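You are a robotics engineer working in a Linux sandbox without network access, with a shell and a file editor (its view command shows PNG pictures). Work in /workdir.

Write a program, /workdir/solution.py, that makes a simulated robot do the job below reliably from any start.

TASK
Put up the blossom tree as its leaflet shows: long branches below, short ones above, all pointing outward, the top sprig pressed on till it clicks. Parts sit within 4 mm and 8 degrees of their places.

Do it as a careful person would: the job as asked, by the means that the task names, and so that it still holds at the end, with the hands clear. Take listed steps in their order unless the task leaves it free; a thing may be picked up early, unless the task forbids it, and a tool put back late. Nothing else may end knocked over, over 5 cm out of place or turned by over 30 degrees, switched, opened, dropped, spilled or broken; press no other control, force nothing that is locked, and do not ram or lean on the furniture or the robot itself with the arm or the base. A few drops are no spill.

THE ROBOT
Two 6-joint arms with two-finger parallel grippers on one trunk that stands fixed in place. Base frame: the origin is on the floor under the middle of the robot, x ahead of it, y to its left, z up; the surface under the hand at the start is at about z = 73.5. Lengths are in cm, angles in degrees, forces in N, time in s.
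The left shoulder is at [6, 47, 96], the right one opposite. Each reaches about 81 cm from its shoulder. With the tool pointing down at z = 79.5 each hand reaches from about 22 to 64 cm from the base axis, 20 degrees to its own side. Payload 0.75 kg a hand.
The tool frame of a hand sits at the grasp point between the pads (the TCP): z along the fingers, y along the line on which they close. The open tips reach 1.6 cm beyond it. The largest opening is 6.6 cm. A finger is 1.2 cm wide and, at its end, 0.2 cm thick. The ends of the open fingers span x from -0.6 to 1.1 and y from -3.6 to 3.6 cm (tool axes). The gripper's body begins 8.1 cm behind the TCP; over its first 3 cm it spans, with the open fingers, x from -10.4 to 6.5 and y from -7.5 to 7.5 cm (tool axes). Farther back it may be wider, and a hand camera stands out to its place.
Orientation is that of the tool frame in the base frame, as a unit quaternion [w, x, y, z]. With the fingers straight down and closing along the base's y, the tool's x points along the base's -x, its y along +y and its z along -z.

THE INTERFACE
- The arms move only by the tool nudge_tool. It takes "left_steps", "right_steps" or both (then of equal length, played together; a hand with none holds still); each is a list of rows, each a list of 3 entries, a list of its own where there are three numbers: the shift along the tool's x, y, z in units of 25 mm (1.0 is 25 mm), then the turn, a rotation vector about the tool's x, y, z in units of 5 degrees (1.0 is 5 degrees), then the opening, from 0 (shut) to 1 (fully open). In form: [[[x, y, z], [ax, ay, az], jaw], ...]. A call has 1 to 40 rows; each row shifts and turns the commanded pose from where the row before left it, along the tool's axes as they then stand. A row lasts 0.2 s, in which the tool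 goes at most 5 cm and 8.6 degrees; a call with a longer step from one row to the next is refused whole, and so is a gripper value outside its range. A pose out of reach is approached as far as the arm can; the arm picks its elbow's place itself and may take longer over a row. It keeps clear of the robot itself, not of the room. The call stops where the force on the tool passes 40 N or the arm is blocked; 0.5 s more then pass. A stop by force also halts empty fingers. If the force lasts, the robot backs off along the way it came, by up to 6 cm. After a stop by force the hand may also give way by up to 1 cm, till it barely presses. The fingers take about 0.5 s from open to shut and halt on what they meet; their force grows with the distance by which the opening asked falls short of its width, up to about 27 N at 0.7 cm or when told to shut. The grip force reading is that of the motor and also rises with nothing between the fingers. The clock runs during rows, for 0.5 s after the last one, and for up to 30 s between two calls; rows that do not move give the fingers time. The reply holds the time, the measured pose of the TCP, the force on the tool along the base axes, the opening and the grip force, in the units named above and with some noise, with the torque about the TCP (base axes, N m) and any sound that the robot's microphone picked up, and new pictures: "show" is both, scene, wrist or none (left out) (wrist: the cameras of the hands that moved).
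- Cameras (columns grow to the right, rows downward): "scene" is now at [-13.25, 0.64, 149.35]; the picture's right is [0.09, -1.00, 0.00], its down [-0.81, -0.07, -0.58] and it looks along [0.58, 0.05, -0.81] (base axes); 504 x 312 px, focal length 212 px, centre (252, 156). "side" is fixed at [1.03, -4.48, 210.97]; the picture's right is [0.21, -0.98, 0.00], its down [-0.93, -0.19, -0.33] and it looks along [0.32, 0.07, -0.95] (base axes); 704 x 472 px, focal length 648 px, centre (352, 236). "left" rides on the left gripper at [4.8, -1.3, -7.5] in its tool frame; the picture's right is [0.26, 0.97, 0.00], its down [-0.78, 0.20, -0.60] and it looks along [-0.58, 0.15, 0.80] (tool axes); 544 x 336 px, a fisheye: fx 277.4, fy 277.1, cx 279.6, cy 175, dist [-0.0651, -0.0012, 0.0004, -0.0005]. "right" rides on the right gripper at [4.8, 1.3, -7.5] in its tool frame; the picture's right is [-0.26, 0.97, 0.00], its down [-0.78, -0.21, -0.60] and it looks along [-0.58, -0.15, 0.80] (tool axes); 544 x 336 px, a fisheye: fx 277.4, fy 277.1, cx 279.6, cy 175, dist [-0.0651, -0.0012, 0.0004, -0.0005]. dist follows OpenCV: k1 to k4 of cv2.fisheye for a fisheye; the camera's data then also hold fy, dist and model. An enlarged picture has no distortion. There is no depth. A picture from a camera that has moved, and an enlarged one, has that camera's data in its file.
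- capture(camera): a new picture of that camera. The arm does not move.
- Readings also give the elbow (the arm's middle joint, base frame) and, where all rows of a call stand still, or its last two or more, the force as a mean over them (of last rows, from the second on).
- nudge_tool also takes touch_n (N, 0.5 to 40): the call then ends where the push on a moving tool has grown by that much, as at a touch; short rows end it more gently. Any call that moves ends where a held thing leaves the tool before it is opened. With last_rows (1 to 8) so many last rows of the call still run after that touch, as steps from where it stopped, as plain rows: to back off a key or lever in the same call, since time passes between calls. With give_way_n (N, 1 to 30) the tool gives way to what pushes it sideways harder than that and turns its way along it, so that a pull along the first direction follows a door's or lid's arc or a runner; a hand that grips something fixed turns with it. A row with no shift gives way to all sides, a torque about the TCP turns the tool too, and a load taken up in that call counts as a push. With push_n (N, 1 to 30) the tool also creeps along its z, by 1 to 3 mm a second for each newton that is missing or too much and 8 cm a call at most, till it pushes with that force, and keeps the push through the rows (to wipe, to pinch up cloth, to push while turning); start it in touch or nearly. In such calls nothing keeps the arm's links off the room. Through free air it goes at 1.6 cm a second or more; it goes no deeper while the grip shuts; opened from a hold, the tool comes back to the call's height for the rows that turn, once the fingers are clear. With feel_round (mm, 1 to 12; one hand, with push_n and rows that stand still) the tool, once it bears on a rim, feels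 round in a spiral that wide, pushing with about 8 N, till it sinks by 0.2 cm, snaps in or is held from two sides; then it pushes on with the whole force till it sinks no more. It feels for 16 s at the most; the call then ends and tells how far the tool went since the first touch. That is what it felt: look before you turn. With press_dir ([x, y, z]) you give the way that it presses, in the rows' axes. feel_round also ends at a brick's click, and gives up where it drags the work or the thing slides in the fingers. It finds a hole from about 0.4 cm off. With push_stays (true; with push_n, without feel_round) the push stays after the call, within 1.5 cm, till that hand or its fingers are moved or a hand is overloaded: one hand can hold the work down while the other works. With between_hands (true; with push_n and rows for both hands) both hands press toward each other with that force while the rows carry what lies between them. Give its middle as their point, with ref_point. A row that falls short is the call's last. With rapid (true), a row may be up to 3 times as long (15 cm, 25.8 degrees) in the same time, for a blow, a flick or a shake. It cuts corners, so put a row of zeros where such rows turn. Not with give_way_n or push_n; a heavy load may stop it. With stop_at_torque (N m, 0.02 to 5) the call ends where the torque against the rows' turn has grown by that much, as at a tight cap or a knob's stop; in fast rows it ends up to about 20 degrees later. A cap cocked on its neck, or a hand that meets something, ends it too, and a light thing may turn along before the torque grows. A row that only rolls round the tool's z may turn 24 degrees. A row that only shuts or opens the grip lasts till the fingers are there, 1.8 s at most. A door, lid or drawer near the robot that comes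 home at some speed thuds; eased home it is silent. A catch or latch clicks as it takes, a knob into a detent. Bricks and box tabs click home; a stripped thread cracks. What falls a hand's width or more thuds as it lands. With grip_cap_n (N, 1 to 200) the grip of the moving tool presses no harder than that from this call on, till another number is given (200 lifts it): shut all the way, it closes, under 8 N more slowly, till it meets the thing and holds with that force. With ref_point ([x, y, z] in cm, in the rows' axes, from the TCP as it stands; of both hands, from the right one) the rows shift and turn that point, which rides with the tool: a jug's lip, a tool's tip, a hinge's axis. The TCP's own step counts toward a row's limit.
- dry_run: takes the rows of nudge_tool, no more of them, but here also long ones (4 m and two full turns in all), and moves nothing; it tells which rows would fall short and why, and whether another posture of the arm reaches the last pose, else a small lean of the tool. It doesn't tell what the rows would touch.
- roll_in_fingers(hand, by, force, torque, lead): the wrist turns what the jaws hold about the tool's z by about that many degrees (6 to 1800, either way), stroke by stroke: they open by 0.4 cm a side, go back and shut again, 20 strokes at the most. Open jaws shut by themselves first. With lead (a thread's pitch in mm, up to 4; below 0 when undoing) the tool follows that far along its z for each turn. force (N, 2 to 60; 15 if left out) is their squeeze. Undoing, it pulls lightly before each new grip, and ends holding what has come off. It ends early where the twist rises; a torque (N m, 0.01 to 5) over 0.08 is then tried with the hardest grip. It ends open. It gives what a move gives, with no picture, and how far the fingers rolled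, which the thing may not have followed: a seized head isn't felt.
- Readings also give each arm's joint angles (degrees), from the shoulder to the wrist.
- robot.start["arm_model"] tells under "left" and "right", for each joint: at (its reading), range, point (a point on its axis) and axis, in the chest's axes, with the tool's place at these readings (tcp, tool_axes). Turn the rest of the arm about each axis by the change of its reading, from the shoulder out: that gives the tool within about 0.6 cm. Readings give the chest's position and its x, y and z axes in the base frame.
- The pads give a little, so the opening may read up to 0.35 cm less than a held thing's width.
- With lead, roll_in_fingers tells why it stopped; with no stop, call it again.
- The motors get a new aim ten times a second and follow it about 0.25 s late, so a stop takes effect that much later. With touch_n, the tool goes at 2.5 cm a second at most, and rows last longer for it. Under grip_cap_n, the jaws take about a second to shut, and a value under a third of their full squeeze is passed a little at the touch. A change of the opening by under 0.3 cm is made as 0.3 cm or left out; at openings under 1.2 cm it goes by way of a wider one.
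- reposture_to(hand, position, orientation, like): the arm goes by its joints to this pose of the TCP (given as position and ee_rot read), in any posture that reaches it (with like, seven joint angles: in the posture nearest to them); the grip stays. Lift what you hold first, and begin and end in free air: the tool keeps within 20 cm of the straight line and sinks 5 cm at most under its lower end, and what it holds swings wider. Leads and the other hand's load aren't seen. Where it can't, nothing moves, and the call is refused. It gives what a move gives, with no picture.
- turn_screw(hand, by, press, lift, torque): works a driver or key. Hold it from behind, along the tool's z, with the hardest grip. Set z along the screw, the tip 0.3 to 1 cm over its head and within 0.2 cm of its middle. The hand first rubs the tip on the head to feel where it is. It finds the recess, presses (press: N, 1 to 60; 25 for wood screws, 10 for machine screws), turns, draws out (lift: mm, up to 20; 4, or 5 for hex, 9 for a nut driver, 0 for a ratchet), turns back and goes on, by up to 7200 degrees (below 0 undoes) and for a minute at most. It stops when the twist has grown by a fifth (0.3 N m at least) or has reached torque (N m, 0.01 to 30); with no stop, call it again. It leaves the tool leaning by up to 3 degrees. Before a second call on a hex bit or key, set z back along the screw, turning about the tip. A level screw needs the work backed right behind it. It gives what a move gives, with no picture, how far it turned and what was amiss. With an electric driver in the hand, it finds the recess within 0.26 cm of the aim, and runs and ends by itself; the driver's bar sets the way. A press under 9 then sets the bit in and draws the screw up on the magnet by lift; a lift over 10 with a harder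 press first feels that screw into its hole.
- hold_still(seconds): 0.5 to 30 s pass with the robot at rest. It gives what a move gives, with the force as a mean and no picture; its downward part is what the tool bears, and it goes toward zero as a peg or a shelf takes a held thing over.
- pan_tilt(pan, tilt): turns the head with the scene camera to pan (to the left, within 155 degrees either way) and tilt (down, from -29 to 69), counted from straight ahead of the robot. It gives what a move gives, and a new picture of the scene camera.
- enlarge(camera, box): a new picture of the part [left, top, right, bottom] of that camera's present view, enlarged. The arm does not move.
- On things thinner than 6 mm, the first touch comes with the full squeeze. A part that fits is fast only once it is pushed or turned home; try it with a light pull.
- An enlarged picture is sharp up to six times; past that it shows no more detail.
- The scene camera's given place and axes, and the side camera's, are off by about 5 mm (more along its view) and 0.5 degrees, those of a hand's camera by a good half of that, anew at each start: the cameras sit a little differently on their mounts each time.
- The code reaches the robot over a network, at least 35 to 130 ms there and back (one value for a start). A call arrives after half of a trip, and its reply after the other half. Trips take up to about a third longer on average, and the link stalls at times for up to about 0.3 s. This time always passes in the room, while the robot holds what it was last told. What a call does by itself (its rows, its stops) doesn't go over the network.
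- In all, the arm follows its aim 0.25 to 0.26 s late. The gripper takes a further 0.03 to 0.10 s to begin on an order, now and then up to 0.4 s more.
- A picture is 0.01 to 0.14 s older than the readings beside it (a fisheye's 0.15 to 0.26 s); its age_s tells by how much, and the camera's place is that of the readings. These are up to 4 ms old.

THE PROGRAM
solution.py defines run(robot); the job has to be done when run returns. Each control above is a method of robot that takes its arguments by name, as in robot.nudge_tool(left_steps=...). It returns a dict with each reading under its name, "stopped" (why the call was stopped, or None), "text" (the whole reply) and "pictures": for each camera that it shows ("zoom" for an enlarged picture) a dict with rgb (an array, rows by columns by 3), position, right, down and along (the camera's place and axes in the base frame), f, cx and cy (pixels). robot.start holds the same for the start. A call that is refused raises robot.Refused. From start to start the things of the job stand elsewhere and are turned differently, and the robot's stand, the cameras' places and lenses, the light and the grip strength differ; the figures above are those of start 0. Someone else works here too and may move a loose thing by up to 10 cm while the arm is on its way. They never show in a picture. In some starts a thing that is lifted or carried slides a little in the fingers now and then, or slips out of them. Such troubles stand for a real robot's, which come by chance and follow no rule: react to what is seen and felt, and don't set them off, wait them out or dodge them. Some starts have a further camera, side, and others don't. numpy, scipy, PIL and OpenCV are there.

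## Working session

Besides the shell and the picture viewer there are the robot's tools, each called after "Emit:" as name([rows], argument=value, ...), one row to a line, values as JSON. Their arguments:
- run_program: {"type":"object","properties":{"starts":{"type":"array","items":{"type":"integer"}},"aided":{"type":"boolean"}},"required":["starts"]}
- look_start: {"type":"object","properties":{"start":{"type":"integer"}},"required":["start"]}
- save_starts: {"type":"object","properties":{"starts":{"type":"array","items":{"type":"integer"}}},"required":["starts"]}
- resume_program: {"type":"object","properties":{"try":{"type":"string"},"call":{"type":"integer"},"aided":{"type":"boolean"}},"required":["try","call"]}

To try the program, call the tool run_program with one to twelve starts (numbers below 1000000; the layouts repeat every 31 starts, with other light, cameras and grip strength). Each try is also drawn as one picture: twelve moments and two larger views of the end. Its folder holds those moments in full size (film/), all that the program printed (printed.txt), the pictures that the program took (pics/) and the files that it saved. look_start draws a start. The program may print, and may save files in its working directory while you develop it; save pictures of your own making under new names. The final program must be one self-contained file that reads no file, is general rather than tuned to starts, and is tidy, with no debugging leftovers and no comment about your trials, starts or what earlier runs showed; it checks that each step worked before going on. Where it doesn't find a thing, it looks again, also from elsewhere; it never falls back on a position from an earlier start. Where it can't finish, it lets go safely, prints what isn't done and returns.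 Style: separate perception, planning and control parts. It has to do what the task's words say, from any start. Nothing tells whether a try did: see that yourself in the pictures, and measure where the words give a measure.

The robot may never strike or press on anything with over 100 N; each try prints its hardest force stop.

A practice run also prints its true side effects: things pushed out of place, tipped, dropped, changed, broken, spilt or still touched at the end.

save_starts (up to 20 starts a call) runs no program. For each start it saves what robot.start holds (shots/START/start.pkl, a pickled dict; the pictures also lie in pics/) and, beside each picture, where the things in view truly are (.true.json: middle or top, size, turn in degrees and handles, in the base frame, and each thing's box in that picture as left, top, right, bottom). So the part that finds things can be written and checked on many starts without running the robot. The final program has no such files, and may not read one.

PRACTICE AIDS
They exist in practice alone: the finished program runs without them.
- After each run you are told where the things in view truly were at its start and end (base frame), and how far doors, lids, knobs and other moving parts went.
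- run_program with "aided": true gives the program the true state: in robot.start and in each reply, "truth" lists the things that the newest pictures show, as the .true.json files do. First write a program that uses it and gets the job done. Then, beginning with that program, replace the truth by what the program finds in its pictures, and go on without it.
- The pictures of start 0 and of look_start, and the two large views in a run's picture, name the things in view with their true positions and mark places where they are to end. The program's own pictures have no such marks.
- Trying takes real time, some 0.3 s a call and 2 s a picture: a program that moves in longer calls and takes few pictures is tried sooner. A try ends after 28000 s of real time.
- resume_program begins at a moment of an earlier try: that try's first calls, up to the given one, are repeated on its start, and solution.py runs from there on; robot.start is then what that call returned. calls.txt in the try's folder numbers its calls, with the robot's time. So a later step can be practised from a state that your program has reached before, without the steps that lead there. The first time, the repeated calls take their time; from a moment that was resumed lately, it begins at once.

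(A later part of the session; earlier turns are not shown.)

```bash
cd /workdir; cat src/g_world.py src/h_motion.py src/i_grasps.py
```

```text
from f_vision import *

SHOT_SLACK, HOME = spread(0.03, 0.1), 0.25
TABLE = Shape([block([0, -40, TABLE_TOP - BOARD_TOP - 5], [36, 90, 5]), block([45, 0, 40], [12, 120, 60])])
ROBOT = Shape([block([-12, 0, 70], [30, 70, 13.5]), block([-10, 0, 110], [12, 18, 40], 2)])


def twists(F, point):
    """How a point moves and turns for each small step of the frame F along and about its own axes."""
    R = F[:3, :3]
    return np.block([[R, np.cross(R.T, point - F[:3, 3]).T], [np.zeros((3, 3)), R]])


class Body:
    """One thing of the kit, lying in the room or held in a hand."""

    def __init__(self, model):
        self.model = self.form = model
        self.hand, self.grasp, self.sure, self.failures = None, None, False, 0


class Lodging(NamedTuple):
    """A seat that a thing has entered, and how far the thing still stands out of it."""
    index: int
    seat: np.ndarray
    height: float


class Belief:
    """An extended Kalman filter over the joints' offsets, the cameras' mounts and the things' poses."""

    def __init__(self):
        self.value, self.cov = {}, np.zeros((0, 0))
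        for hand in HANDS:
            self.put(("joints", hand), np.zeros(6), np.radians([1.5, 1.5, 1.5, 2.5, 2.5, 2.5]))
            self.put(hand, np.eye(4), spread(0.3, 0.4))
        self.put("scene", np.eye(4), spread([0.5, 0.5, 1.0], 0.5))

    def copy(self):
        twin = Belief.__new__(Belief)
        twin.value, twin.cov = dict(self.value), self.cov.copy()
        return twin

    def span(self, key):
        first = 6 * list(self.value).index(key)
        return slice(first, first + 6)

    def put(self, key, value, sigma):
        """Set a part of the state anew; a body's doubt is about its middle, in the axes of the room or of its hand."""
        if key not in self.value:
            self.cov = np.pad(self.cov, (0, 6))
        self.value[key] = value
        at = self.span(key)
        self.cov[at], self.cov[:, at] = 0, 0
        self.loosen(key, sigma)

    def loosen(self, key, sigma, pivot=None):
        """Add doubt; a body may turn about a point of its own."""
        at, L = self.span(key), np.eye(6)
        if pivot is not None:
            L = twists(pose(p=apply(self.value[key], pivot)), apply(self.value[key], key.model.shape.middle))
        self.cov[at, at] += (L * np.square(sigma)) @ L.T

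    def drop(self, key):
        at = self.span(key)
        self.cov = np.delete(np.delete(self.cov, at, 0), at, 1)
        del self.value[key]

    def nudge(self, step):
        for key, s in zip(list(self.value), step.reshape(-1, 6)):
            T = self.value[key]
            if isinstance(key, Body):
                self.value[key] = moved(T, s, apply(T, key.model.shape.middle))
            else:
                self.value[key] = T + s if T.ndim == 1 else T @ pose(rot(s[3:]), s[:3])

    def tool(self, hand, joints):
        return forward(hand, joints[hand] + self.value["joints", hand])

    def camera(self, view):
        base = self.tool(view.camera, view.joints) @ camera_mount(view.camera) if view.camera in HANDS else view.given
        return base @ self.value[view.camera] @ self.value.get(view, np.eye(4))

    def place(self, body, joints):
        return self.value[body] if body.hand is None else self.tool(body.hand, joints) @ self.value[body]

    def swing(self, body, joints, point):
        """How a point that rides on the body moves and turns in the room with each part of the state."""
        middle, A = apply(self.place(body, joints), body.model.shape.middle), np.zeros((6, len(self.cov)))
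        A[:, self.span(body)] = twists(pose(self.tool(body.hand, joints)[:3, :3] if body.hand else None, middle), point)
        if body.hand:
            A[:, self.span(("joints", body.hand))] = jacobian(body.hand, joints[body.hand] + self.value["joints", body.hand], point)
        return A

    def sway(self, view, body):
        """The same for the body's middle as the view's camera sees it."""
        middle = apply(self.place(body, view.joints), body.model.shape.middle)
        A = self.swing(body, view.joints, middle)
        for key in (view.camera, view):
            if key in self.value:
                A[:, self.span(key)] = -twists(self.camera(view), middle)
        if view.camera in HANDS:
            A[:, self.span(("joints", view.camera))] -= jacobian(view.camera, view.joints[view.camera] + self.value["joints", view.camera], middle)
        return A

    def doubt(self, A):
        """The size, in cm and in degrees, of the error of a pose that changes with the state as A tells."""
        variance = np.diag(A @ self.cov @ A.T)
        return np.sqrt(variance[:3].sum()), np.degrees(np.sqrt(variance[3:].sum()))

    def hand_to(self, body, hand, joints):
        """From now on the body rides in that hand, or rests in the room."""
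        T, at = self.place(body, joints), self.span(body)
        middle, F = apply(T, body.model.shape.middle), np.eye(len(self.cov))
        F[at] = self.swing(body, joints, middle)
        if hand:
            tool = self.tool(hand, joints)
            F[at, self.span(("joints", hand))] -= jacobian(hand, joints[hand] + self.value["joints", hand], middle)
            F[at], T = np.kron(np.eye(2), tool[:3, :3].T) @ F[at], inv(tool) @ T
        self.value[body], self.cov, body.hand = T, F @ self.cov @ F.T, hand
        self.loosen(body, spread(0.02, 0.1))

    def tie(self, body, host, seat, sigma):
        """Set a body on a seat of its host, so that it shares the host's doubt."""
        self.value[body], F = self.value[host] @ seat, np.eye(len(self.cov))
        F[self.span(body)] = self.swing(host, None, apply(self.value[body], body.model.shape.middle))
        self.cov = F @ self.cov @ F.T
        self.loosen(body, sigma, np.zeros(3))

    def trace(self, pairs, guesses, reaches=(0.2, 0.12, 0.08)):
        """Fit outlines for pairs of (view, body, test of what hides it), starting from guessed poses of the bodies.

        Returns the new belief, and for each pair the lengths of edge matched and open to view."""
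        new = self.copy()
        views = list(dict.fromkeys(pair[0] for pair in pairs))
        for view in views:
            new.put(view, np.eye(4), SHOT_SLACK)
        prior, total = np.linalg.inv(new.cov), np.zeros(len(new.cov))
        for reach in (None, *reaches):
            marks = [reach and view.edges(body.form, inv(new.camera(view)) @ new.place(body, view.joints), reach, hides) for view, body, hides in pairs]
            for _ in range(3):
                H, g, lengths = prior.copy(), prior @ total, []
                for (view, body, _), mark in zip(pairs, marks):
                    camera, T = new.camera(view), new.place(body, view.joints)
                    if reach:
                        h, slope, length = edge_terms(view, camera, T, body.model, mark, reach)
                        lengths.append(length)
                    else:
                        goal, middle = camera @ inv(self.camera(view)) @ guesses[body], body.model.shape.middle
                        h = np.diag(spread(0.02, 0.2) ** -2)
                        slope = h @ np.r_[apply(T, middle) - apply(goal, middle), rotvec(T[:3, :3] @ goal[:3, :3].T)]
                    A = new.sway(view, body)
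                    H, g = H + A.T @ h @ A, g + A.T @ slope
                step = -np.linalg.solve(H, g)
                new.nudge(step)
                total += step
        new.cov = np.linalg.inv(H)
        for view in views:
            new.drop(view)
        return new, np.array(lengths)


class Room:
    """All that is known: the belief, the things, how far the tree is built, and the arms' latest readings."""

    def __init__(self):
        self.belief, self.joints, self.openings = Belief(), {}, {}
        self.board, self.pot, self.trunk = Body(BOARD), Body(POT), Body(TRUNK)
        self.parts, self.mounted, self.planted, self.clicked = [], {}, False, False

    def known(self, body):
        return body in self.belief.value

    def place(self, body):
        return self.belief.place(body, self.joints)

    def middle(self, body):
        return apply(self.place(body), body.model.shape.middle)

    def posture(self, hand):
        return self.joints[hand] + self.belief.value["joints", hand]

    def tool(self, hand):
        return forward(hand, self.posture(hand))

    def load(self, hand):
        return next((body for body in [self.trunk] + self.parts if body.hand == hand), None)

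    def held(self):
        return self.load("left") or self.load("right")

    def loose(self):
        return [part for part in self.parts if part.hand is None]

    def host(self, model):
        return self.pot if model is TRUNK else self.trunk

    def due(self):
        """The kind of part that the leaflet asks for next; None once the tree stands."""
        return next((model for index, (model, _) in enumerate(PLACES) if index not in self.mounted), None) if self.planted else TRUNK

    def missing(self):
        """The kinds of which fewer have been made out than the tree needs."""
        wanted = [model for index, (model, _) in enumerate(PLACES) if index not in self.mounted]
        lacking = {model for model in wanted if sum(part.sure and part.model is model for part in self.parts) < wanted.count(model)}
        return lacking | {body.model for body in (self.pot, self.trunk) if not self.known(body)}

    def free_seats(self, model):
        """The seats, by number, that are open to this kind of part, in its host's frame."""
        if model is TRUNK:
            return {} if self.planted else dict(enumerate(TRUNK_SEATS))
        return {index: seat for index, (kind, seat) in enumerate(PLACES) if self.planted and kind is model and index not in self.mounted}

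    def lodging(self, body):
        """The free seat in which a thing has been let go, if any."""
        host = self.host(body.model)
        if body.hand is None and self.known(body) and self.known(host):
            T = inv(self.place(host)) @ self.place(body)
            for index, seat in self.free_seats(body.model).items():
                seat = seat @ turn(2, yaw_of(T) * (body.model is SPRIG))
                offset = apply(inv(seat), T[:3, 3])
                if norm(offset[:2]) < 0.5 and -0.6 < offset[2] < DEPTH[body.model.name] and apart(T, seat)[1] < 15:
                    return Lodging(index, seat, offset[2])
        return None

    def book(self):
        """Count the things as done that are known to be home in their seats."""
        for body in [self.trunk] + [part for part in self.parts if part.sure]:
            at = self.lodging(body)
            if at and at.height < HOME and body is self.trunk:
                self.planted = True
            elif at and at.height < HOME and (self.clicked or body.model is not SPRIG):
                self.mounted[at.index] = at.seat
                self.forget(body)

    def plugged(self, body):
        """Whether a thing's peg stands in a hole: of a holder, of the pot or of the trunk."""
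        hosts = [(BLOCKS, self.place(self.board))] + self.things([body, "mounted", *self.parts])
        peg = apply(self.place(body), TIPS[body.model.name] + np.outer([0, 1], UP))
        return clearance(hosts, np.c_[peg, [0, 0]]) < -0.1

    def add(self, model, T, sigma):
        self.parts.append(Body(model))
        self.belief.put(self.parts[-1], T, sigma)
        return self.parts[-1]

    def forget(self, body):
        if self.known(body):
            self.belief.drop(body)
        body.hand, body.sure, self.parts = None, False, [part for part in self.parts if part is not body]

    def things(self, without=(), joints=None):
        """Shapes and poses of the kit."""
        bodies = [body for body in [self.pot, self.trunk] + self.parts if self.known(body) and body not in without]
        things = [(body.model.shape, self.belief.place(body, joints or self.joints)) for body in bodies]
        if self.known(self.trunk) and "mounted" not in without:
            things += [(PLACES[index][0].shape, self.place(self.trunk) @ seat) for index, seat in self.mounted.items()]
        return things

    def furniture(self, sunk=0.0):
        board = self.place(self.board)
        return [(BOARD.shape, board @ shift(z=-sunk)), (TABLE, board @ shift(z=-sunk)), (BLOCKS, board), (LEAFLET, board), (ROBOT, np.eye(4))]

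    def hands(self, hands=HANDS, joints=None, openings=None):
        return [(gripper((openings or self.openings)[hand]), self.belief.tool(hand, joints or self.joints)) for hand in hands]

    def limbs(self, hands=HANDS):
        return self.hands(hands) + [(arm_shape(hand, self.posture(hand)), np.eye(4)) for hand in hands]

    def obstacles(self, hand, without=()):
        return self.things([self.load(hand), *without]) + self.furniture() + self.limbs([OTHER[hand]])

    def floor_gap(self, model, T):
        """Height of the lowest point over the pot, the board or the table, for each pose of a stack."""
        balls = carry(inv(self.place(self.board)) @ T, model.shape.balls)
        floor = np.where((np.abs(balls[..., :2]) < BOARD_HALF).all(-1), 0, TABLE_TOP - BOARD_TOP)
        if model is not POT and self.known(self.pot):
            floor[(np.abs(apply(inv(self.place(self.pot)) @ T, model.shape.balls[:, :3])[..., :2]) < 5).all(-1)] = MOSS_TOP
        return (balls[..., 2] - balls[..., 3] - floor).min(-1)
from g_world import *

SAFE_GAP = 2.0
LEVERS = np.array([50.0, 45.0, 40.0, 14.0, 20.0, 10.0])


class Setback(Exception):
    """A step did not go as planned; the job goes on from a fresh look."""


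def travel(a, b):
    """Rough length, in cm, of the move between two sets of joint angles."""
    return np.linalg.norm((np.asarray(b) - a) * LEVERS, axis=-1)


class Reach:
    """One arm, with what it carries, among obstacles."""

    def __init__(self, hand, things, opening, load=None, bounds=None, margin=0.0):
        self.hand, self.things, self.bounds = hand, things, bounds
        self.shape = gripper(opening)
        self.balls = self.shape.balls if load is None else np.r_[self.shape.balls, load]
        self.rear = self.balls[(self.balls[:, 2] > -14) & (np.hypot(*self.balls[:, :2].T) > 4.5)]
        self.balls = self.balls + [0, 0, 0, margin]

    def tool_gap(self, T, enough=SAFE_GAP):
        return clearance(self.things, carry(T, self.balls), enough)

    def arm_gap(self, q, enough=SAFE_GAP):
        links, rear = arm_balls(self.hand, q), carry(forward(self.hand, q), self.rear)
        between = np.linalg.norm(links[..., :-1, None, :3] - rear[..., None, :, :3], axis=-1)
        own = (between - links[..., :-1, None, 3] - rear[..., None, :, 3]).min((-1, -2))
        return np.minimum(clearance(self.things, links, enough), own)

    def gap(self, q, enough=SAFE_GAP):
        T = forward(self.hand, q)
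        gap = np.minimum(self.tool_gap(T, enough), self.arm_gap(q, enough))
        return gap if self.bounds is None else np.minimum(gap, self.bounds(T))

    def route(self, start, goal):
        """Joint-space waypoints from start to goal that keep clear of everything."""
        ends = np.array([start, goal])
        floors = self.gap(ends) - 0.1

        def free(a, b):
            if (min(abs(a[4]), abs(b[4])) < 0.2 or a[4] * b[4] < 0) and abs(a[3] - b[3]) > 0.2 + 1.6 * abs(a[4] - b[4]):
                return False
            q = np.linspace(a, b, 2 + int(travel(a, b) / 1.5))
            need = np.minimum(SAFE_GAP - 0.01, (floors + 0.1 * travel(q[:, None], ends)).min(1))
            return all((self.gap(q[part]) >= need[part]).all() for part in (slice(2, None, 5), slice(None)) if len(q[part]))

        if free(start, goal):
            return [start, goal]
        raised = [nearest_posture(self.hand, shift(z=up) @ forward(self.hand, q) @ shift(z=-back), q)
                  for up, back in ((6, 4), (0, 8), (14, 6), (10, 14)) for q in ends]
        trees = [[(start, None)], [(goal, None)]]
        for attempt in range(400):
            if attempt < len(raised):
                side, target = attempt % 2, raised[attempt]
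            else:
                side = attempt % 2
                centre = raised[RANDOM.integers(len(raised))] if attempt % 3 else np.mean(raised[-2:], 0)
                target = centre + RANDOM.normal(size=6) * RANDOM.choice([3, 8, 16]) / LEVERS
            if not in_range(target) or self.gap(target) < min(SAFE_GAP - 0.01, floors[side] + 0.5):
                continue
            links = [None, None]
            for s in (side, 1 - side):
                order = np.argsort(travel(np.array([node[0] for node in trees[s]]), target))
                links[s] = next((trees[s][i] for i in order[:2] if free(trees[s][i][0], target)), None)
            if links[0] and links[1]:
                return straighten(lineage(links[0])[::-1] + [target] + lineage(links[1]), free)
            for s in (0, 1):
                if links[s]:
                    trees[s].append((target, links[s]))
        return None

    def viewpoints(self, now, points, scenery, used=(), distance=(15, 24), rise=(25, 85), count=2500):
        """Postures, best first, from which the hand's camera sees the points, and from a new side."""
        target, mount = points.mean(0), camera_mount(self.hand)
        toward = (spin(2, RANDOM.uniform(-np.pi, np.pi, count)) @ spin(1, np.radians(RANDOM.uniform(*rise, count))))
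        C = np.tile(np.eye(4), (count, 1, 1))
        C[:, :3, :3] = (toward @ spin(1, np.pi / 2) @ spin(2, RANDOM.uniform(-np.pi, np.pi, count))
                        @ spin(0, RANDOM.uniform(-0.45, 0.15, count)) @ spin(1, RANDOM.uniform(-0.35, 0.35, count)))
        C[:, :3, 3] = target - toward[..., 0] * RANDOM.uniform(*distance, (count, 1))
        q = inverse(self.hand, C @ inv(mount)).reshape(-1, 6)
        side = np.repeat(-toward[..., 0], 2, 0)
        cost = travel(now, q) / 60 + 0.5 * (np.abs(q[:, 4]) < 0.3)
        for direction in used:
            cost += 3 * np.maximum(0.9 - np.arccos(np.clip(side @ direction, -1, 1)), 0)
        order = np.flatnonzero(in_range(q))
        order, found = order[np.argsort(cost[order])], []
        for part in np.array_split(order, 1 + len(order) // 150):
            found += list(part[self.gap(q[part]) > SAFE_GAP - 0.01]) if len(part) else []
            if len(found) >= 70:
                break
        if not found:
            return []
        T = forward(self.hand, q[found])
        seen = in_sight(scenery, (T @ mount)[:, :3, 3], points) & in_sight([(self.shape, np.eye(4))], mount[:3, 3], apply(inv(T), points))
        return list(q[found][np.argsort(cost[found] - 4 * seen.mean(1))[:4]])


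def lineage(node):
    return [] if node is None else [node[0]] + lineage(node[1])


def straighten(path, free):
    for last in range(len(path) - 1, 1, -1):
        if free(path[0], path[last]):
            return [path[0]] + straighten(path[last:], free)
    return path if len(path) < 3 else [path[0]] + straighten(path[1:], free)


def line(hand, q, goal, step=0.6):
    """Joint angles along the straight way of the tool from the posture q to the pose goal."""
    T = forward(hand, q)
    far, angle = apart(T, goal)
    path = [q]
    for t in np.linspace(0, 1, 2 + int(max(far / step, angle / 3)))[1:]:
        path.append(nearest_posture(hand, blend(T, goal, t), path[-1]))
from h_motion import *

PLAY, BACK = 1.3, 4.5
ROUND, SQUARE, ACROSS = range(0, 180, 15), (0, 90), (0,)


def padded(opening):
    """Balls that fill a hand, with a margin that grows from the fingertips to its body."""
    balls = gripper(opening).balls.copy()
    balls[:, 3] += np.clip(-0.07 * balls[:, 2], 0, 0.5)
    return balls


class Grasp(NamedTuple):
    """A way to hold a thing; a rough one, by the blossoms, only serves to fetch it from a tight spot."""
    tool: np.ndarray
    width: float
    point: np.ndarray
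    site: int = 0
    cost: float = 0.0
    rough: bool = False


def own_gap(model, grasp):
    """How far a part stays from the hand that comes up to it and shuts, where it is not to be touched."""
    part = carry(inv(grasp.tool), model.shape.balls)
    coming = np.concatenate([part + [0, 0, back, 0] for back in (0, 1.5, 3)])
    gap = (gripper(grasp.width + PLAY).distance(coming[:, :3]) - coming[:, 3]).min()
    return gap if grasp.rough or gap < 0 else min(gap, (gripper(grasp.width + 0.5).distance(part[:, :3]) - part[:, 3]).min() + 0.25)


def firm_grasps(sites):
    """Each site has a point, an axis, a width, the azimuths of the closing line, depths for the fingertips and a drawback."""
    for site, (point, axis, width, azimuths, depths, drawback) in enumerate(sites):
        for azimuth, lean, depth in grid(azimuths, range(0, 360, 15), depths):
            G = frame(point, axis, [1, 0.01, 0.01]) @ turn(2, azimuth) @ turn(1, lean) @ shift(z=depth - 1.6)
            yield Grasp(G, width, np.array(point, float), site, drawback + 0.8 * (depths[0] - depth))


def crown_grasps(model):
    """Grasps on the blossoms in which both fingers meet them well inside their pads, and nearly opposite each other."""
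    balls = np.array(BLOSSOMS.get(model.name, []))
    for turns, depth in ((T, depth) for T in all_turns()[::4] for depth in (1.2, 2.4) if len(balls)):
        G = pose(turns[:3, :3], model.heart) @ shift(z=depth - 1.6)
        x, y, z, radius = carry(inv(G), balls).T
        inside = np.minimum(1.6 - z, 0.6 + 0.35 * (1.6 - z) - np.abs(x))
        extents = [side * y + np.sqrt(np.maximum(radius ** 2 - np.minimum(inside, 0) ** 2, 0)) - 9 * (inside < -radius) for side in (1, -1)]
        (i, j), (upper, lower) = np.argmax(extents, 1), np.max(extents, 1)
        skew = np.hypot(x[i] - x[j], z[i] - z[j]) / max(upper + lower, 0.1)
        if min(inside[i], inside[j]) > 0.35 and skew < 0.3 and upper + lower < FULL_OPENING - 0.5:
            G = G @ shift(y=(upper - lower) / 2)
            yield Grasp(G, FULL_OPENING - PLAY, apply(G, [0, 0, 1.6 - depth]), -1, 9 + 25 * skew - 4 * min(inside[i], inside[j], 1), True)


class Grasps:
    """All the ways to hold one kind of part: as a list, the firm ones first, and each of their fields as an array."""

    def __init__(self, model, sites):
        self.model, self.each = model, []
        for grasp in (*firm_grasps(sites), *crown_grasps(model)):
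            gap = own_gap(model, grasp)
            if gap > 0.1:
                self.each += [grasp._replace(tool=grasp.tool @ turn(2, flip), cost=grasp.cost + 2 * max(0.45 - gap, 0)) for flip in (0, 180)]
        self.tool, self.width, self.point, self.site, self.cost, self.rough = (np.array(column) for column in zip(*self.each))
        self.firm = (~self.rough).sum()

    def apart_from(self, point):
        """Which firm grasps hold the part elsewhere; the sprig's cap is wide enough for two hands."""
        return (np.linalg.norm(self.point[:self.firm] - point, axis=1) > 1.2) | (self.model is SPRIG)

    def beside(self, G, width, wanted):
        """Drawback of each wanted firm grasp while another hand holds the part with G; infinite where the hands would meet."""
        cost, other = np.full(self.firm, np.inf), [(gripper(width + 0.6 * PLAY), G)]
        wanted = np.flatnonzero(wanted & (self.tool[:self.firm, :3, 2] @ G[:3, 2] < 0.6))
        for own in np.unique(self.width[wanted]):
            rows = wanted[self.width[wanted] == own]
            gap = clearance(other, carry(self.tool[rows], padded(own + PLAY)), 1.0)
            cost[rows] = np.where(gap > 0.3, 2.5 * (1 - gap) ** 2, np.inf)
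        return cost

    @cached_property
    def pairs(self):
        """The same for every two firm grasps."""
        later = np.arange(self.firm) > np.arange(self.firm)[:, None]
        cost = np.array([self.beside(grasp.tool, grasp.width, self.apart_from(grasp.point) & own) for grasp, own in zip(self.each, later)], np.float32)
        return np.minimum(cost, cost.T)


@lru_cache(maxsize=None)
def grasps_for(model):
    peg = ([0, 0, -1.3], UP, 0.8, SQUARE, (0.6,), 0.3)
    knob = ([0, 0, 1.3], UP, 1.4, ACROSS, (0.8, 0.4), 0.0)
    sites = {"long": [knob, peg, ([1.7, 0, 1.73], [1, 0, 0.09], 1.04, ROUND, (0.6,), 0.7), ([3.0, 0, 1.94], [1, 0, 0.33], 0.97, ROUND, (0.55,), 1.2)],
             "short": [knob, peg, ([1.65, 0, 1.9], [1, 0, 0.45], 1.0, ROUND, (0.6, 0.35), 0.9)],
             "sprig": [([0, 0, 1.2], UP, CAP_WIDTH, ROUND, (0.9, 0.55), 0.0)],
             "trunk": [([0, 0, 14.6], UP, 2.15, ROUND, (0.9,), 0.0), ([0, 0, 1.3], UP, 1.6, SQUARE, (0.9,), 1.0)]
             + [(apply(T, [0, 0, -1]), UP, 1.46, (45, 135), (0.8,), 1.5) for T in SOCKETS[:4]]}
    return Grasps(model, sites[model.name])
```

```bash
cd /workdir; cat dev/p1.py; cat dev/probe.py; cat dev/use.sh; cat dev/build.py; cat src/e_kit.py
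```

```text
# kinematic walk-through of the plan on the recorded starts
from vis import *
from l_plan import *
import os,pickle
def surveyed(s):
    f=f'/workdir/dev/room{s}.pkl'
    L,q=pickle.load(open(f,'rb')); R=Room(); R.joints=q; R.openings={h:6.6 for h in HANDS}
    for k,(n,T) in enumerate(L):
        b=[R.board,R.pot,R.trunk][k] if k<3 else Body({m.name:m for m in (LONG,SHORT,SPRIG)}[n]); b.sure=True
        if k>2: R.parts.append(b)
        R.belief.put(b,T,spread(.1,1))
    return R
def walk(R):
    P=Planner(R)
    for _ in range(20):
        m=R.due()
        if not m: break
        if m in R.missing() and not any(b.model is m for b in R.parts): print('  none',m.name); k=min(set(range(8))-set(R.mounted)); R.mounted[k]=PLACES[k][1]; continue
        t=time.time()
        pick,aside=P.next_pick(); b=pick.body
        if aside and b is R.trunk:
            pk,mv=pick,P.slide; a=P.awkwardness(np.eye(4)); p0=R.place(R.pot)
            for b in (R.pot,R.trunk): R.belief.value[b]=mv@R.place(b)
            print(f'  slide {pk.hand} site {pk.grasp.site} {pk.cost:.1f} by',(R.place(R.pot)-p0)[:2,3],round(yaw_of(mv)),f'{a:.1f}->{P.awkwardness(np.eye(4)):.1f} {time.time()-t:.0f}s'); continue
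        if not b: print('  no pick',m.name); R.parts.remove([b for b in R.parts if b.model is m][0]); continue
        txt=f'  {b.model.name} {R.middle(b).round()[:2]} tilt {tilt_of(R.place(b)):.0f} pick {pick.hand[0]}{pick.grasp.site}{"R"*pick.grasp.rough} {pick.cost:.1f} {"aside"*aside} ({time.time()-t:.0f}s)'
        b.hand,b.grasp=pick.hand,pick.grasp; R.belief.value[b]=inv(b.grasp.tool); cost=np.inf
        for _ in range(0 if aside else 4):
            seats=P.seats(m); cost,seat,q=(np.inf,0,0) if b.grasp.rough else P.best_put(b,seats); mt=None
            if cost>HAND_OVER:
                takes=P.takes(b,P.outlook(m,seats,[b]))
                for k in np.argsort(takes)[:6]:
                    g=grasps_for(m).each[k]
                    if takes[k]+.5<min(cost,24):
                        mt=P.meeting(b,g)
                        if mt: break
                        txt+=' (no meeting)'
            if not mt: break
            b.hand,b.grasp=OTHER[b.hand],g; R.belief.value[b]=inv(g.tool); txt+=f' > {b.hand[0]}{g.site}'
        if np.isfinite(cost): T=R.place(R.host(m))@seat; txt+=f' put {cost:.1f}'
        else:
            try: q=P.resting_place(b)
            except Setback as e: print(txt,e); return
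            T=shift(z=-LIFT)@forward(b.hand,q)@R.belief.value[b]; txt+=f' lay {apply(T,b.model.shape.middle).round()} tilt {tilt_of(T):.0f}'
        b.hand=None; R.belief.value[b]=T; R.clicked=True; R.book(); txt+=f' awk {P.awkwardness(np.eye(4)):.1f}' if m is TRUNK and R.planted else ''; print(txt,f'{time.time()-t:.0f}s',flush=True)
if __name__=='__main__':
  for s in map(int,sys.argv[2:]):
    R=surveyed(s); R.belief.value[R.pot]=shift(x=-float(sys.argv[1]))@R.place(R.pot)
    print('start',s,R.middle(R.pot)[:2],[round(norm(R.place(R.pot)[:2,3]-SHOULDER[h][:2])) for h in HANDS]); walk(R)
# instrumentation for practice runs: log file, overlays, checkpoints
import sys,os,time,pickle,io,traceback
import numpy as np, cv2
import n_job as K
from n_job import *
np.set_printoptions(precision=2,suppress=True,linewidth=200)
CENTRE={'long':[5.3,0,2.35],'short':[2.95,-.3,2.2],'sprig':[0,0,3.6],'trunk':[0,0,8.35],'pot':[0,0,2.7]}
S=dict(calls=0,t=0,n=0,truth=None,lengths=None,depth=0,reply=None)
def log(*a):
    with open('log.txt','a') as f: print(f"[{S['calls']} {S['t']:.0f}s]"+' '*S['depth'],*a,file=f)
class Spy:
    def __init__(s,robot): s._r=robot; s.start=robot.start; s.Refused=robot.Refused
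    def __getattr__(s,name):
        def call(**k):
            try: r=getattr(s._r,name)(**k)
            except s.Refused as e: S['calls']+=1; log('!! refused',name,e); raise
            S['calls']+=1; S['t']=r.get('time_s',S['t'])
            if r.get('truth'): S['truth']=r['truth']['things'] if isinstance(r['truth'],dict) else r['truth']
            if 'time_s' in r and name!='enlarge': S['reply']=r
            odd=[l for l in r['text'].splitlines() if l.startswith('heard')]
            if r['stopped'] or any('heard' in l for l in odd): log('!!',name,r['stopped'],' | '.join(odd)[:300])
            return r
        return call
def draw(v,T,model,im=None,col=(255,0,255)):
    if im is None: im=v.smooth[:,:,::-1].astype(np.uint8).copy()
    X=model.outline(inv(T)[:3,3],3/v.scale)[0]; Y=apply(T,X); Y=Y[Y[:,2]>3]
    for u in v.pixel(Y): cv2.circle(im,(int(round(u[0])),int(round(u[1]))),0,col,-1)
    return im
def overlay(room,views,bodies,good,tag,poses=None):
    ims=[]
    for v in views:
        im=v.smooth[:,:,::-1].astype(np.uint8).copy()
        for b in bodies:
            if room.known(b): draw(v,inv(room.belief.camera(v))@room.belief.place(b,v.joints),b.model,im,(255,0,255) if b in good else (255,255,0))
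        ims.append(im if len(views)==1 and v.camera=='scene' else cv2.resize(im,(int(im.shape[1]*440/im.shape[0]),440),interpolation=cv2.INTER_AREA))
    if ims: os.makedirs('ov',exist_ok=True); cv2.imwrite(f"ov/{S['calls']:04d}_{tag}.jpg",np.hstack(ims),[cv2.IMWRITE_JPEG_QUALITY,88])
def versus(body,T):
    if not S['truth']: return ''
    c=apply(T,CENTRE[body.model.name]); ts=[t for t in S['truth'] if body.model.name in t['name']]
    if not ts: return ''
    t=min(ts,key=lambda t:norm(c-t['centre'])); return f"truth d{c-t['centre']} tilt {tilt_of(T):.1f}|{t['tilt']} yaw {yaw_of(T):.1f}|{t['yaw']}"
_trace=Belief.trace
def trace(self,pairs,guesses,*a):
    out=_trace(self,pairs,guesses,*a)
    if S['lengths'] is None: S['lengths']=' '.join(f"{p[0].camera[0]}:{p[1].model.name[:2]} {l[0]:.0f}/{l[1]:.0f}" for p,l in zip(pairs,out[1]))
    return out
Belief.trace=trace
_observe=Eyes.observe
def observe(self,views,*bodies):
    R=self.room; before=[R.place(b) for b in bodies]; S['lengths']=None; out=_observe(self,views,*bodies)
    if not S.get('quiet'):
        log('obs',S['lengths'],'->',' '.join(f"{b.model.name} {apart(R.place(b),T,b.model.shape.middle)[0]:.2f}cm {apart(R.place(b),T)[1]:.1f}d {versus(b,R.place(b))}" if b in out else f'{b.model.name} LOST' for b,T in zip(bodies,before)))
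        overlay(R,views,bodies,out,'_'.join(b.model.name for b in bodies))
    return out
Eyes.observe=observe
_find=Eyes.find_parts
def find_parts(self,views,*a,**k):
    R=self.room; old=[b for b in R.parts if b.sure]; S['quiet']=True; _find(self,views,*a,**k); S['quiet']=False; new=[b for b in R.parts if b not in old or not b.sure]
    log('parts',' '.join(f"{b.model.name[:2]}{R.middle(b).round().astype(int)[:2]}/{tilt_of(R.place(b)):.0f}{'' if b.sure else '?'}" for b in (new if not a else [b for b in new if norm(R.middle(b)-a[0])<10])),f'sure {sum(b.sure for b in R.parts)} of {len(R.parts)}')
    overlay(R,views,R.parts+([] if a else [R.pot,R.trunk]),[b for b in R.parts if b.sure],'parts')
Eyes.find_parts=find_parts
def short(a):
    if isinstance(a,Body): return a.model.name
    if isinstance(a,Model): return a.name
    if isinstance(a,Grasp): return f'site{a.site}'+'R'*a.rough
    if isinstance(a,Pick): return f'{short(a.body)} {a.hand} {short(a.grasp)} cost {a.cost:.1f}'
    if isinstance(a,set): return str([m.name for m in a])
    if isinstance(a,np.ndarray): return str(np.degrees(a).round().astype(int)) if a.shape==(6,) else ''
    return f'{a:.1f}' if isinstance(a,float) else str(a) if isinstance(a,(str,int,np.integer)) else ''
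def traced(cls,*names):
    for name in names:
        def wrap_(f,name=name):
            def g(self,*a,**k):
                log(name,*[short(x) for x in a]); S['depth']+=1
                try: return f(self,*a,**k)
                finally: S['depth']-=1
            return g
        if hasattr(cls,name): setattr(cls,name,wrap_(getattr(cls,name)))
_settle=Arm.settle
def settle(self,goal,away,point,*a,**k):
    e=apart(self.tool,goal,point); n=S['calls']; _settle(self,goal,away,point,*a,**k); f=apart(self.tool,goal,point); log(f"settle {e[0]:.2f} {e[1]:.1f}d -> {f[0]:.2f} {f[1]:.1f}d in {S['calls']-n}")
Arm.settle=settle
_slide=Arm.slide
def slide(self,goal,*a,**k):
    try: _slide(self,goal,*a,**k)
    finally:
        e=apart(self.tool,goal)
        if e[0]>.45 or sys._getframe(1).f_code.co_name=='fetch' and 'free' in k: log('slide',sys._getframe(1).f_code.co_name,apply(inv(goal),self.tool[:3,3]),f'{e[1]:.1f}d F',S['reply'][self.hand+'_ft_force'])
Arm.slide=slide
_grip=Arm.grip
def grip(self,opening,*a,**k):
    out=_grip(self,opening,*a,**k)
    if opening==0: log('shut',self.hand,out,S['reply'][self.hand+'_gripper_force'])
    return out
Arm.grip=grip
_compare=Skills.compare
def compare(self,body,seat):
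    out=_compare(self,body,seat); R=self.room; d=inv(R.place(R.host(body.model))@seat)@R.place(body)
    log('offset',self.offset(body,seat),np.degrees(rotvec(d[:3,:3])).round(1),'F',body.hand and S['reply'][body.hand+'_ft_force']); return out
Skills.compare=compare
_follow=Arm.follow
def follow(self,*a,**k):
    _follow(self,*a,**k)
    if k.get('force'): log('press',k['force'][1][2],'F',S['reply'][self.hand+'_ft_force'],self.tool[:3,3])
Arm.follow=follow
_init=Setback.__init__
def init(self,*a): _init(self,*a); log('SETBACK',*a)
Setback.__init__=init
for _n in ('best_put','takes','seats','endangered'):
    def _w(f,n=_n):
        def g(self,*a,**k):
            t=time.process_time(); o=f(self,*a,**k)
            if n!='endangered' or o: log(n,f'{o[0]:.1f}' if n=='best_put' else f'{o.min():.1f}' if n=='takes' else [(b.model.name,self.room.middle(b).round()) for b in o] if n=='endangered' else np.array([x[0] for x in o])[:4])
            return o
        return g
    setattr(Planner,_n,_w(getattr(Planner,_n)))
MODELS={m.name:m for m in (POT,TRUNK,SPRIG,BOARD,LONG,SHORT)}
class P(pickle.Pickler):
    def persistent_id(s,o): return o.name if isinstance(o,Model) else 'robot' if type(o) is Link else None
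def save(job,tag=''):
    job.eyes.lenses={c:{**l,'rgb':np.zeros(l['rgb'].shape[:2]+(0,))} for c,l in job.eyes.lenses.items()}
    os.makedirs('ck',exist_ok=True); P(open(f"ck/{S['calls']}.pkl",'wb')).dump(job)
def restore(file,robot=None):
    link=robot and Link(Spy(robot))
    class U(pickle.Unpickler):
        def persistent_load(s,k): return link if k=='robot' else MODELS[k]
    S['calls']=int(os.path.basename(file)[:-4]); return U(open(file,'rb')).load()
_command=Arm.command
def command(self,aims,pace=1.0,rest=0,**k):
    b=(self.aim.copy(),self.read.copy(),self.extra.copy(),S['t'])
    try: return _command(self,aims,pace,rest,**k)
    finally:
        F=S['reply'][self.hand+'_ft_force']
        if norm(F)>16: log('force',self.hand,F,sys._getframe(2).f_code.co_name)
        with open('cmds.pkl','ab') as f: pickle.dump(dict(hand=self.hand,aims=np.array(aims),aim0=b[0],read0=b[1],extra=b[2],t0=b[3],read=self.read.copy(),t=S['t'],call=S['calls'],rest=rest,by=sys._getframe(1).f_code.co_name,force=F),f)
Arm.command=command
_anchor=Arm.anchor
def anchor(self): log('anchor',self.hand,np.degrees(self.extra)); _anchor(self)
Arm.anchor=anchor
traced(Moves,'park','retreat'); traced(Skills,'pick_up','measure','hand_over','insert','lay_down','fix','enter','draw_out','push_in','slide_tree'); traced(Job,'survey','inspect','search','stand_clear')
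_advance=Job.advance
def advance(self): save(self); log('---- step',short(self.room.due()),f'cpu {time.process_time():.0f}'); _advance(self)
Job.advance=advance
def main(robot,resume=None,prepare=None):
    t0=time.time(); J=restore(resume,robot) if resume else Job(Spy(robot))
    try:
        if not resume: J.swing_aside()
        if prepare: prepare(J)
        J.work(); print('DONE')
    except (Impasse,Setback) as e: print('Giving up',e); J.give_up()
    except Exception as e: log(traceback.format_exc()); print(repr(e))
    save(J); R=J.room
    print('off',' '.join('%.2f/%.1f'%(apart(T,PLACES[k][1])[0],tilt_of(T) if k==7 else apart(T,PLACES[k][1])[1]) for k,T in sorted(R.mounted.items())),'cpu',round(time.process_time()),'wall',round(time.time()-t0))
#!/bin/bash
# solution.py := instrumented development version; optional checkpoint to resume from
cat > /workdir/solution.py <<EOT
import sys; sys.path[:0]=['/workdir/dev','/workdir/src']
import probe
def run(robot): probe.main(robot,'$1' or None)
EOT
# concatenates src/*.py into the self-contained solution.py
import re,sys,glob,os
HEAD='''"""Puts up the blossom tree: the trunk into the pot, four long branches, three short ones, and the sprig till it clicks.

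Perception fits models of the kit to the cameras' pictures, and keeps the things' poses and the arms' errors in one filter.
Planning chooses grasps, hand-overs, seats and free ways. Control drives the soft arms and checks every step by sight.
Lengths are in cm. A pose is a 4x4 matrix in the base frame unless said otherwise.
"""
'''
ORDER=[('a_math','Geometry'),('b_arm','The arms\' kinematics'),('c_shapes','Rough shapes'),('d_models','Perception: models of things'),('e_kit','Perception: the kit'),
       ('f_vision','Perception: fitting models to pictures'),('g_world','Perception: what is known of the room'),('j_eyes','Perception: finding and following the things'),
       ('h_motion','Planning: free ways'),('i_grasps','Planning: grasps'),('l_plan','Planning: what to do next, and how'),
       ('k_control','Control: the arms'),('m_skills','Control: moves and skills'),('n_job','The job')]
imports,parts=[],[]
for name,title in ORDER:
    body=[]
    for line in open(f'/workdir/src/{name}.py').read().splitlines():
        if re.match(r'from [a-z]_\w+ import \*',line): continue
        if re.match(r'(from \S+ )?import ',line):
            if line not in imports: imports.append(line)
            continue
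        body.append(line)
    parts.append(f"# {'-'*118}\n# {title}\n# {'-'*118}\n\n"+'\n'.join(body).strip('\n')+'\n')
third=lambda l: bool(re.search('numpy|cv2|scipy',l))
key=lambda l: l.split()[1]
text=HEAD+'\n'.join(sorted([l for l in imports if not third(l)],key=key))+'\n\n'+'\n'.join(sorted([l for l in imports if third(l)],key=key))+'\n\n\n'+'\n\n'.join(parts)
out=sys.argv[1] if len(sys.argv)>1 else '/workdir/solution.py'
open(out,'w').write(text); compile(text,out,'exec'); print(out,len(text.splitlines()),'lines')
from d_models import *

TABLE_TOP, BOARD_TOP, BOARD_HALF = 73.5, 74.4, (31.0, 27.5)
TRUNK_PEG, BRANCH_PEG, TRUNK_TOP, PIN_TOP = 2.87, 2.0, 15.5, 16.7
MOSS_TOP, CAP_WIDTH = 4.97, 2.1
SOCKETS = [turn(2, angle) @ shift(radius, 0, top) for angle, radius, top in
           [(45, 5, 8.3), (135, 5, 7.5), (225, 5, 8.5), (315, 5, 7.7), (0, 2.9, 12.7), (110, 2.9, 13.5), (-110, 2.9, 13.1)]]
HOLDERS = ([(-25.6 + 9.2 * k, 14.5, 1.52, 2.2) for k in range(4)] + [(-24.7 + 8.5 * k, -15.5, 1.52, 2.2) for k in range(3)]
           + [(-23.55, 0, 2.27, 2.9)])
STANDS = upright([(x, y, height, yaw) for x, y, _, height in HOLDERS[:-1] for yaw in (0, 90, 180, 270)])
BLOSSOMS = {
    "long": [(5.7, 0.4, 4.3, 1.0), (5.7, 0.0, 3.6, 1.2), (6.3, 0.8, 5.5, 1.1), (6.4, 0.5, 2.9, 1.1), (6.5, 0.1, 3.9, 1.7), (7.3, -1.3, 4.6, 1.2),
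             (7.4, 1.2, 4.0, 1.3), (7.9, 2.2, 4.5, 0.8), (8.4, -0.2, 4.1, 1.2), (8.4, -2.1, 5.7, 0.8), (8.5, 1.2, 3.5, 0.6), (10.3, -0.5, 4.1, 0.8)],
    "short": [(3.6, -1.0, 3.5, 0.8), (3.7, 0.3, 4.5, 1.2), (3.9, 0.7, 5.6, 1.0), (4.2, -0.3, 3.5, 1.1), (4.4, 0.7, 3.5, 1.0), (4.8, -1.5, 4.2, 0.8),
              (5.3, -1.4, 3.8, 0.6), (6.1, 1.1, 3.6, 0.6)],
    "sprig": [(-1.6, 0.0, 5.2, 1.0), (-0.4, -0.3, 5.8, 0.8), (0.1, -0.4, 6.6, 0.7), (0.1, 0.5, 6.5, 0.6), (0.1, 0.2, 4.8, 1.1), (1.9, -0.1, 5.3, 0.9)]}


def blossoms(name):
    return [ball(b[:3], b[3], "bloom") for b in BLOSSOMS[name]]


def pot_model():
    solids = [Solid([square(5.85, 0), square(5.85, 5.39)], "glaze"), Hollow(5.4, 5.399, 5.39 - MOSS_TOP, "moss", shift(z=5.39)),
              Hollow(0.945, 0.82, 0.14, "hole", shift(z=MOSS_TOP))]
    pieces = [block([0, 0, 2.2], [5.85, 5.85, 2.2], 0.1, "glaze"), block([0, 0, MOSS_TOP - 0.5], [5.4, 5.4, 0.5], 0.1, "moss")]
    pieces += [block(spin(2, a) @ [5.6, 0, 4.7], [0.25, 5.85, 0.7], 0.1, "glaze", spin(2, a)) for a in np.arange(4) * np.pi / 2]
    return Model("pot", solids, pieces, "moss", 0.5)


def trunk_model():
    solids = [Solid([square(0.595, 0), square(0.8, 0.42), square(0.8, TRUNK_PEG)], "peg"),
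              Solid([circle(2.3, TRUNK_PEG, 20), circle(2.18, 3.07, 20)], "bark", joined=(1,)),
              Solid([circle(2.1, 3.1), circle(1.5, 4.7)], "bark", traced=False), Solid([circle(1.5, 4.7), circle(1.17, 12)], "bark", traced=False),
              Solid([circle(1.17, 12, 20), circle(1.045, TRUNK_TOP, 20)], "bark", joined=(0,)),
              Solid([circle(0.4, TRUNK_TOP), circle(0.4, 16.38), circle(0.285, PIN_TOP)], "peg", creases=False)]
    pieces = [block([0, 0, 1.45], [0.8, 0.8, 1.45], 0.15, "peg"), rod([0, 0, 4.4], [0, 0, 7], 1.5, "bark"), rod([0, 0, 7], [0, 0, 11], 1.3, "bark"),
              rod([0, 0, 11], [0, 0, 14.4], 1.1, "bark"), rod([0, 0, 15.5], [0, 0, 16.3], 0.4, "peg")]
    pieces += [block([0, 0, 14.9], [0.85, 0.85, 0.6], 0.45, "bark", spin(2, a)) for a in (0, np.pi / 4)]
    pieces += [rod([0, 0, 3.5], end, 0.55, "bark") for end in circle(1.8, 3.4, 8)]
    for T in SOCKETS:
        root, elbow = np.r_[1.2 * unit(T[:2, 3]), T[2, 3] - 4.0], apply(T, [-0.2, 0, -2.8])
        solids += [Solid([square(0.728, -2.1), square(0.728, 0)], "socket", at=T), Hollow(0.533, 0.415, 0.12, "hole", T),
                   Solid([square(0.728, -2.5), square(0.728, -2.11)], "bark", traced=False, at=T)] + limb([root, elbow], [0.65, 0.55], traced=False)
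        pieces += [block(apply(T, [0, 0, -1.1]), [0.73, 0.73, 1.1], 0.1, "socket", T[:3, :3]), rod(root, elbow, 0.62, "bark")]
    return Model("trunk", solids, pieces, "socket", 0.4)


def branch_model(name, bend, end):
    path = [[0.2, 0, 1.61], [bend, 0, 1.81], [end, 0, 2.6]]
    bevel = [(0, 0.295), (0.04, 0.155), (0.155, 0.04), (0.31, 0)]
    rings = bevel + [(2.2 - z, inset) for z, inset in bevel[::-1]]
    solids = [Solid([square(0.28, -BRANCH_PEG), square(0.402, 0.25 - BRANCH_PEG), square(0.402, 0)], "peg"),
              Solid([square(0.7 - inset, z, 0.311 - inset) for z, inset in rings], "bark", creases=False)] + limb(path, [0.536, 0.49, 0.39])
    pieces = [block([0, 0, -0.95], [0.4, 0.4, 1.05], 0.2, "peg"), block([0, 0, 1.1], [0.7, 0.7, 1.1], 0.3, "bark"),
              rod(path[0], path[1], 0.52, "bark"), rod(path[1], path[2], 0.45, "bark")]
    return Model(name, solids, pieces + blossoms(name), "bloom")


def sprig_model():
    solids = [Solid([circle(1.047, 0, 24), circle(1.047, 2.2, 24), circle(0.42, 3.0, 24)], "bark")]
    pieces = [rod([0, 0, 1.05], [0, 0, 1.8], 1.05, "bark"), rod([0, 0, 2.6], [0, 0, 3.6], 0.4, "bark")]
    pieces += [rod(end * [-1, -1, 1], end, 0.4, "bark") for end in circle(0.65, 0.4, 8)[:4]]
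    return Model("sprig", solids, pieces + blossoms("sprig"), "bloom")


def board_model():
    solids = [Solid([square(1, z) * [*BOARD_HALF, 1] for z in (TABLE_TOP - BOARD_TOP, 0)], "board", creases=False)]
    solids += [Solid([square(half, 0), square(half, height)], "holder", at=shift(x, y)) for x, y, half, height in HOLDERS]
    return Model("board", solids, [block([0, 0, -2], [*BOARD_HALF, 2], 0, "board")])


POT, TRUNK, SPRIG, BOARD = pot_model(), trunk_model(), sprig_model(), board_model()
LONG, SHORT = branch_model("long", 2.6, 5.0), branch_model("short", 1.48, 2.75)
BLOCKS = Shape([block([x, y, height / 2], [half, half, height / 2]) for x, y, half, height in HOLDERS])
LEAFLET = Shape([block([14.6, 0, 13], [1.2, 22, 14.5], 0.5, R=spin(1, np.radians(15))), block([24, 0, 13], [7, 22, 14], 0.5)])
PLACES = [(LONG, T) for T in SOCKETS[:4]] + [(SHORT, T) for T in SOCKETS[4:]] + [(SPRIG, shift(z=TRUNK_TOP))]
TRUNK_SEATS = [turn(2, 90 * k) @ shift(z=2.27) for k in range(4)]
DEPTH = {"trunk": MOSS_TOP - TRUNK_SEATS[0][2, 3], "long": BRANCH_PEG, "short": BRANCH_PEG, "sprig": PIN_TOP - TRUNK_TOP}
TIPS = {"trunk": [0, 0, 0], "long": [0, 0, -BRANCH_PEG], "short": [0, 0, -BRANCH_PEG], "sprig": [0, 0, 0]}
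```

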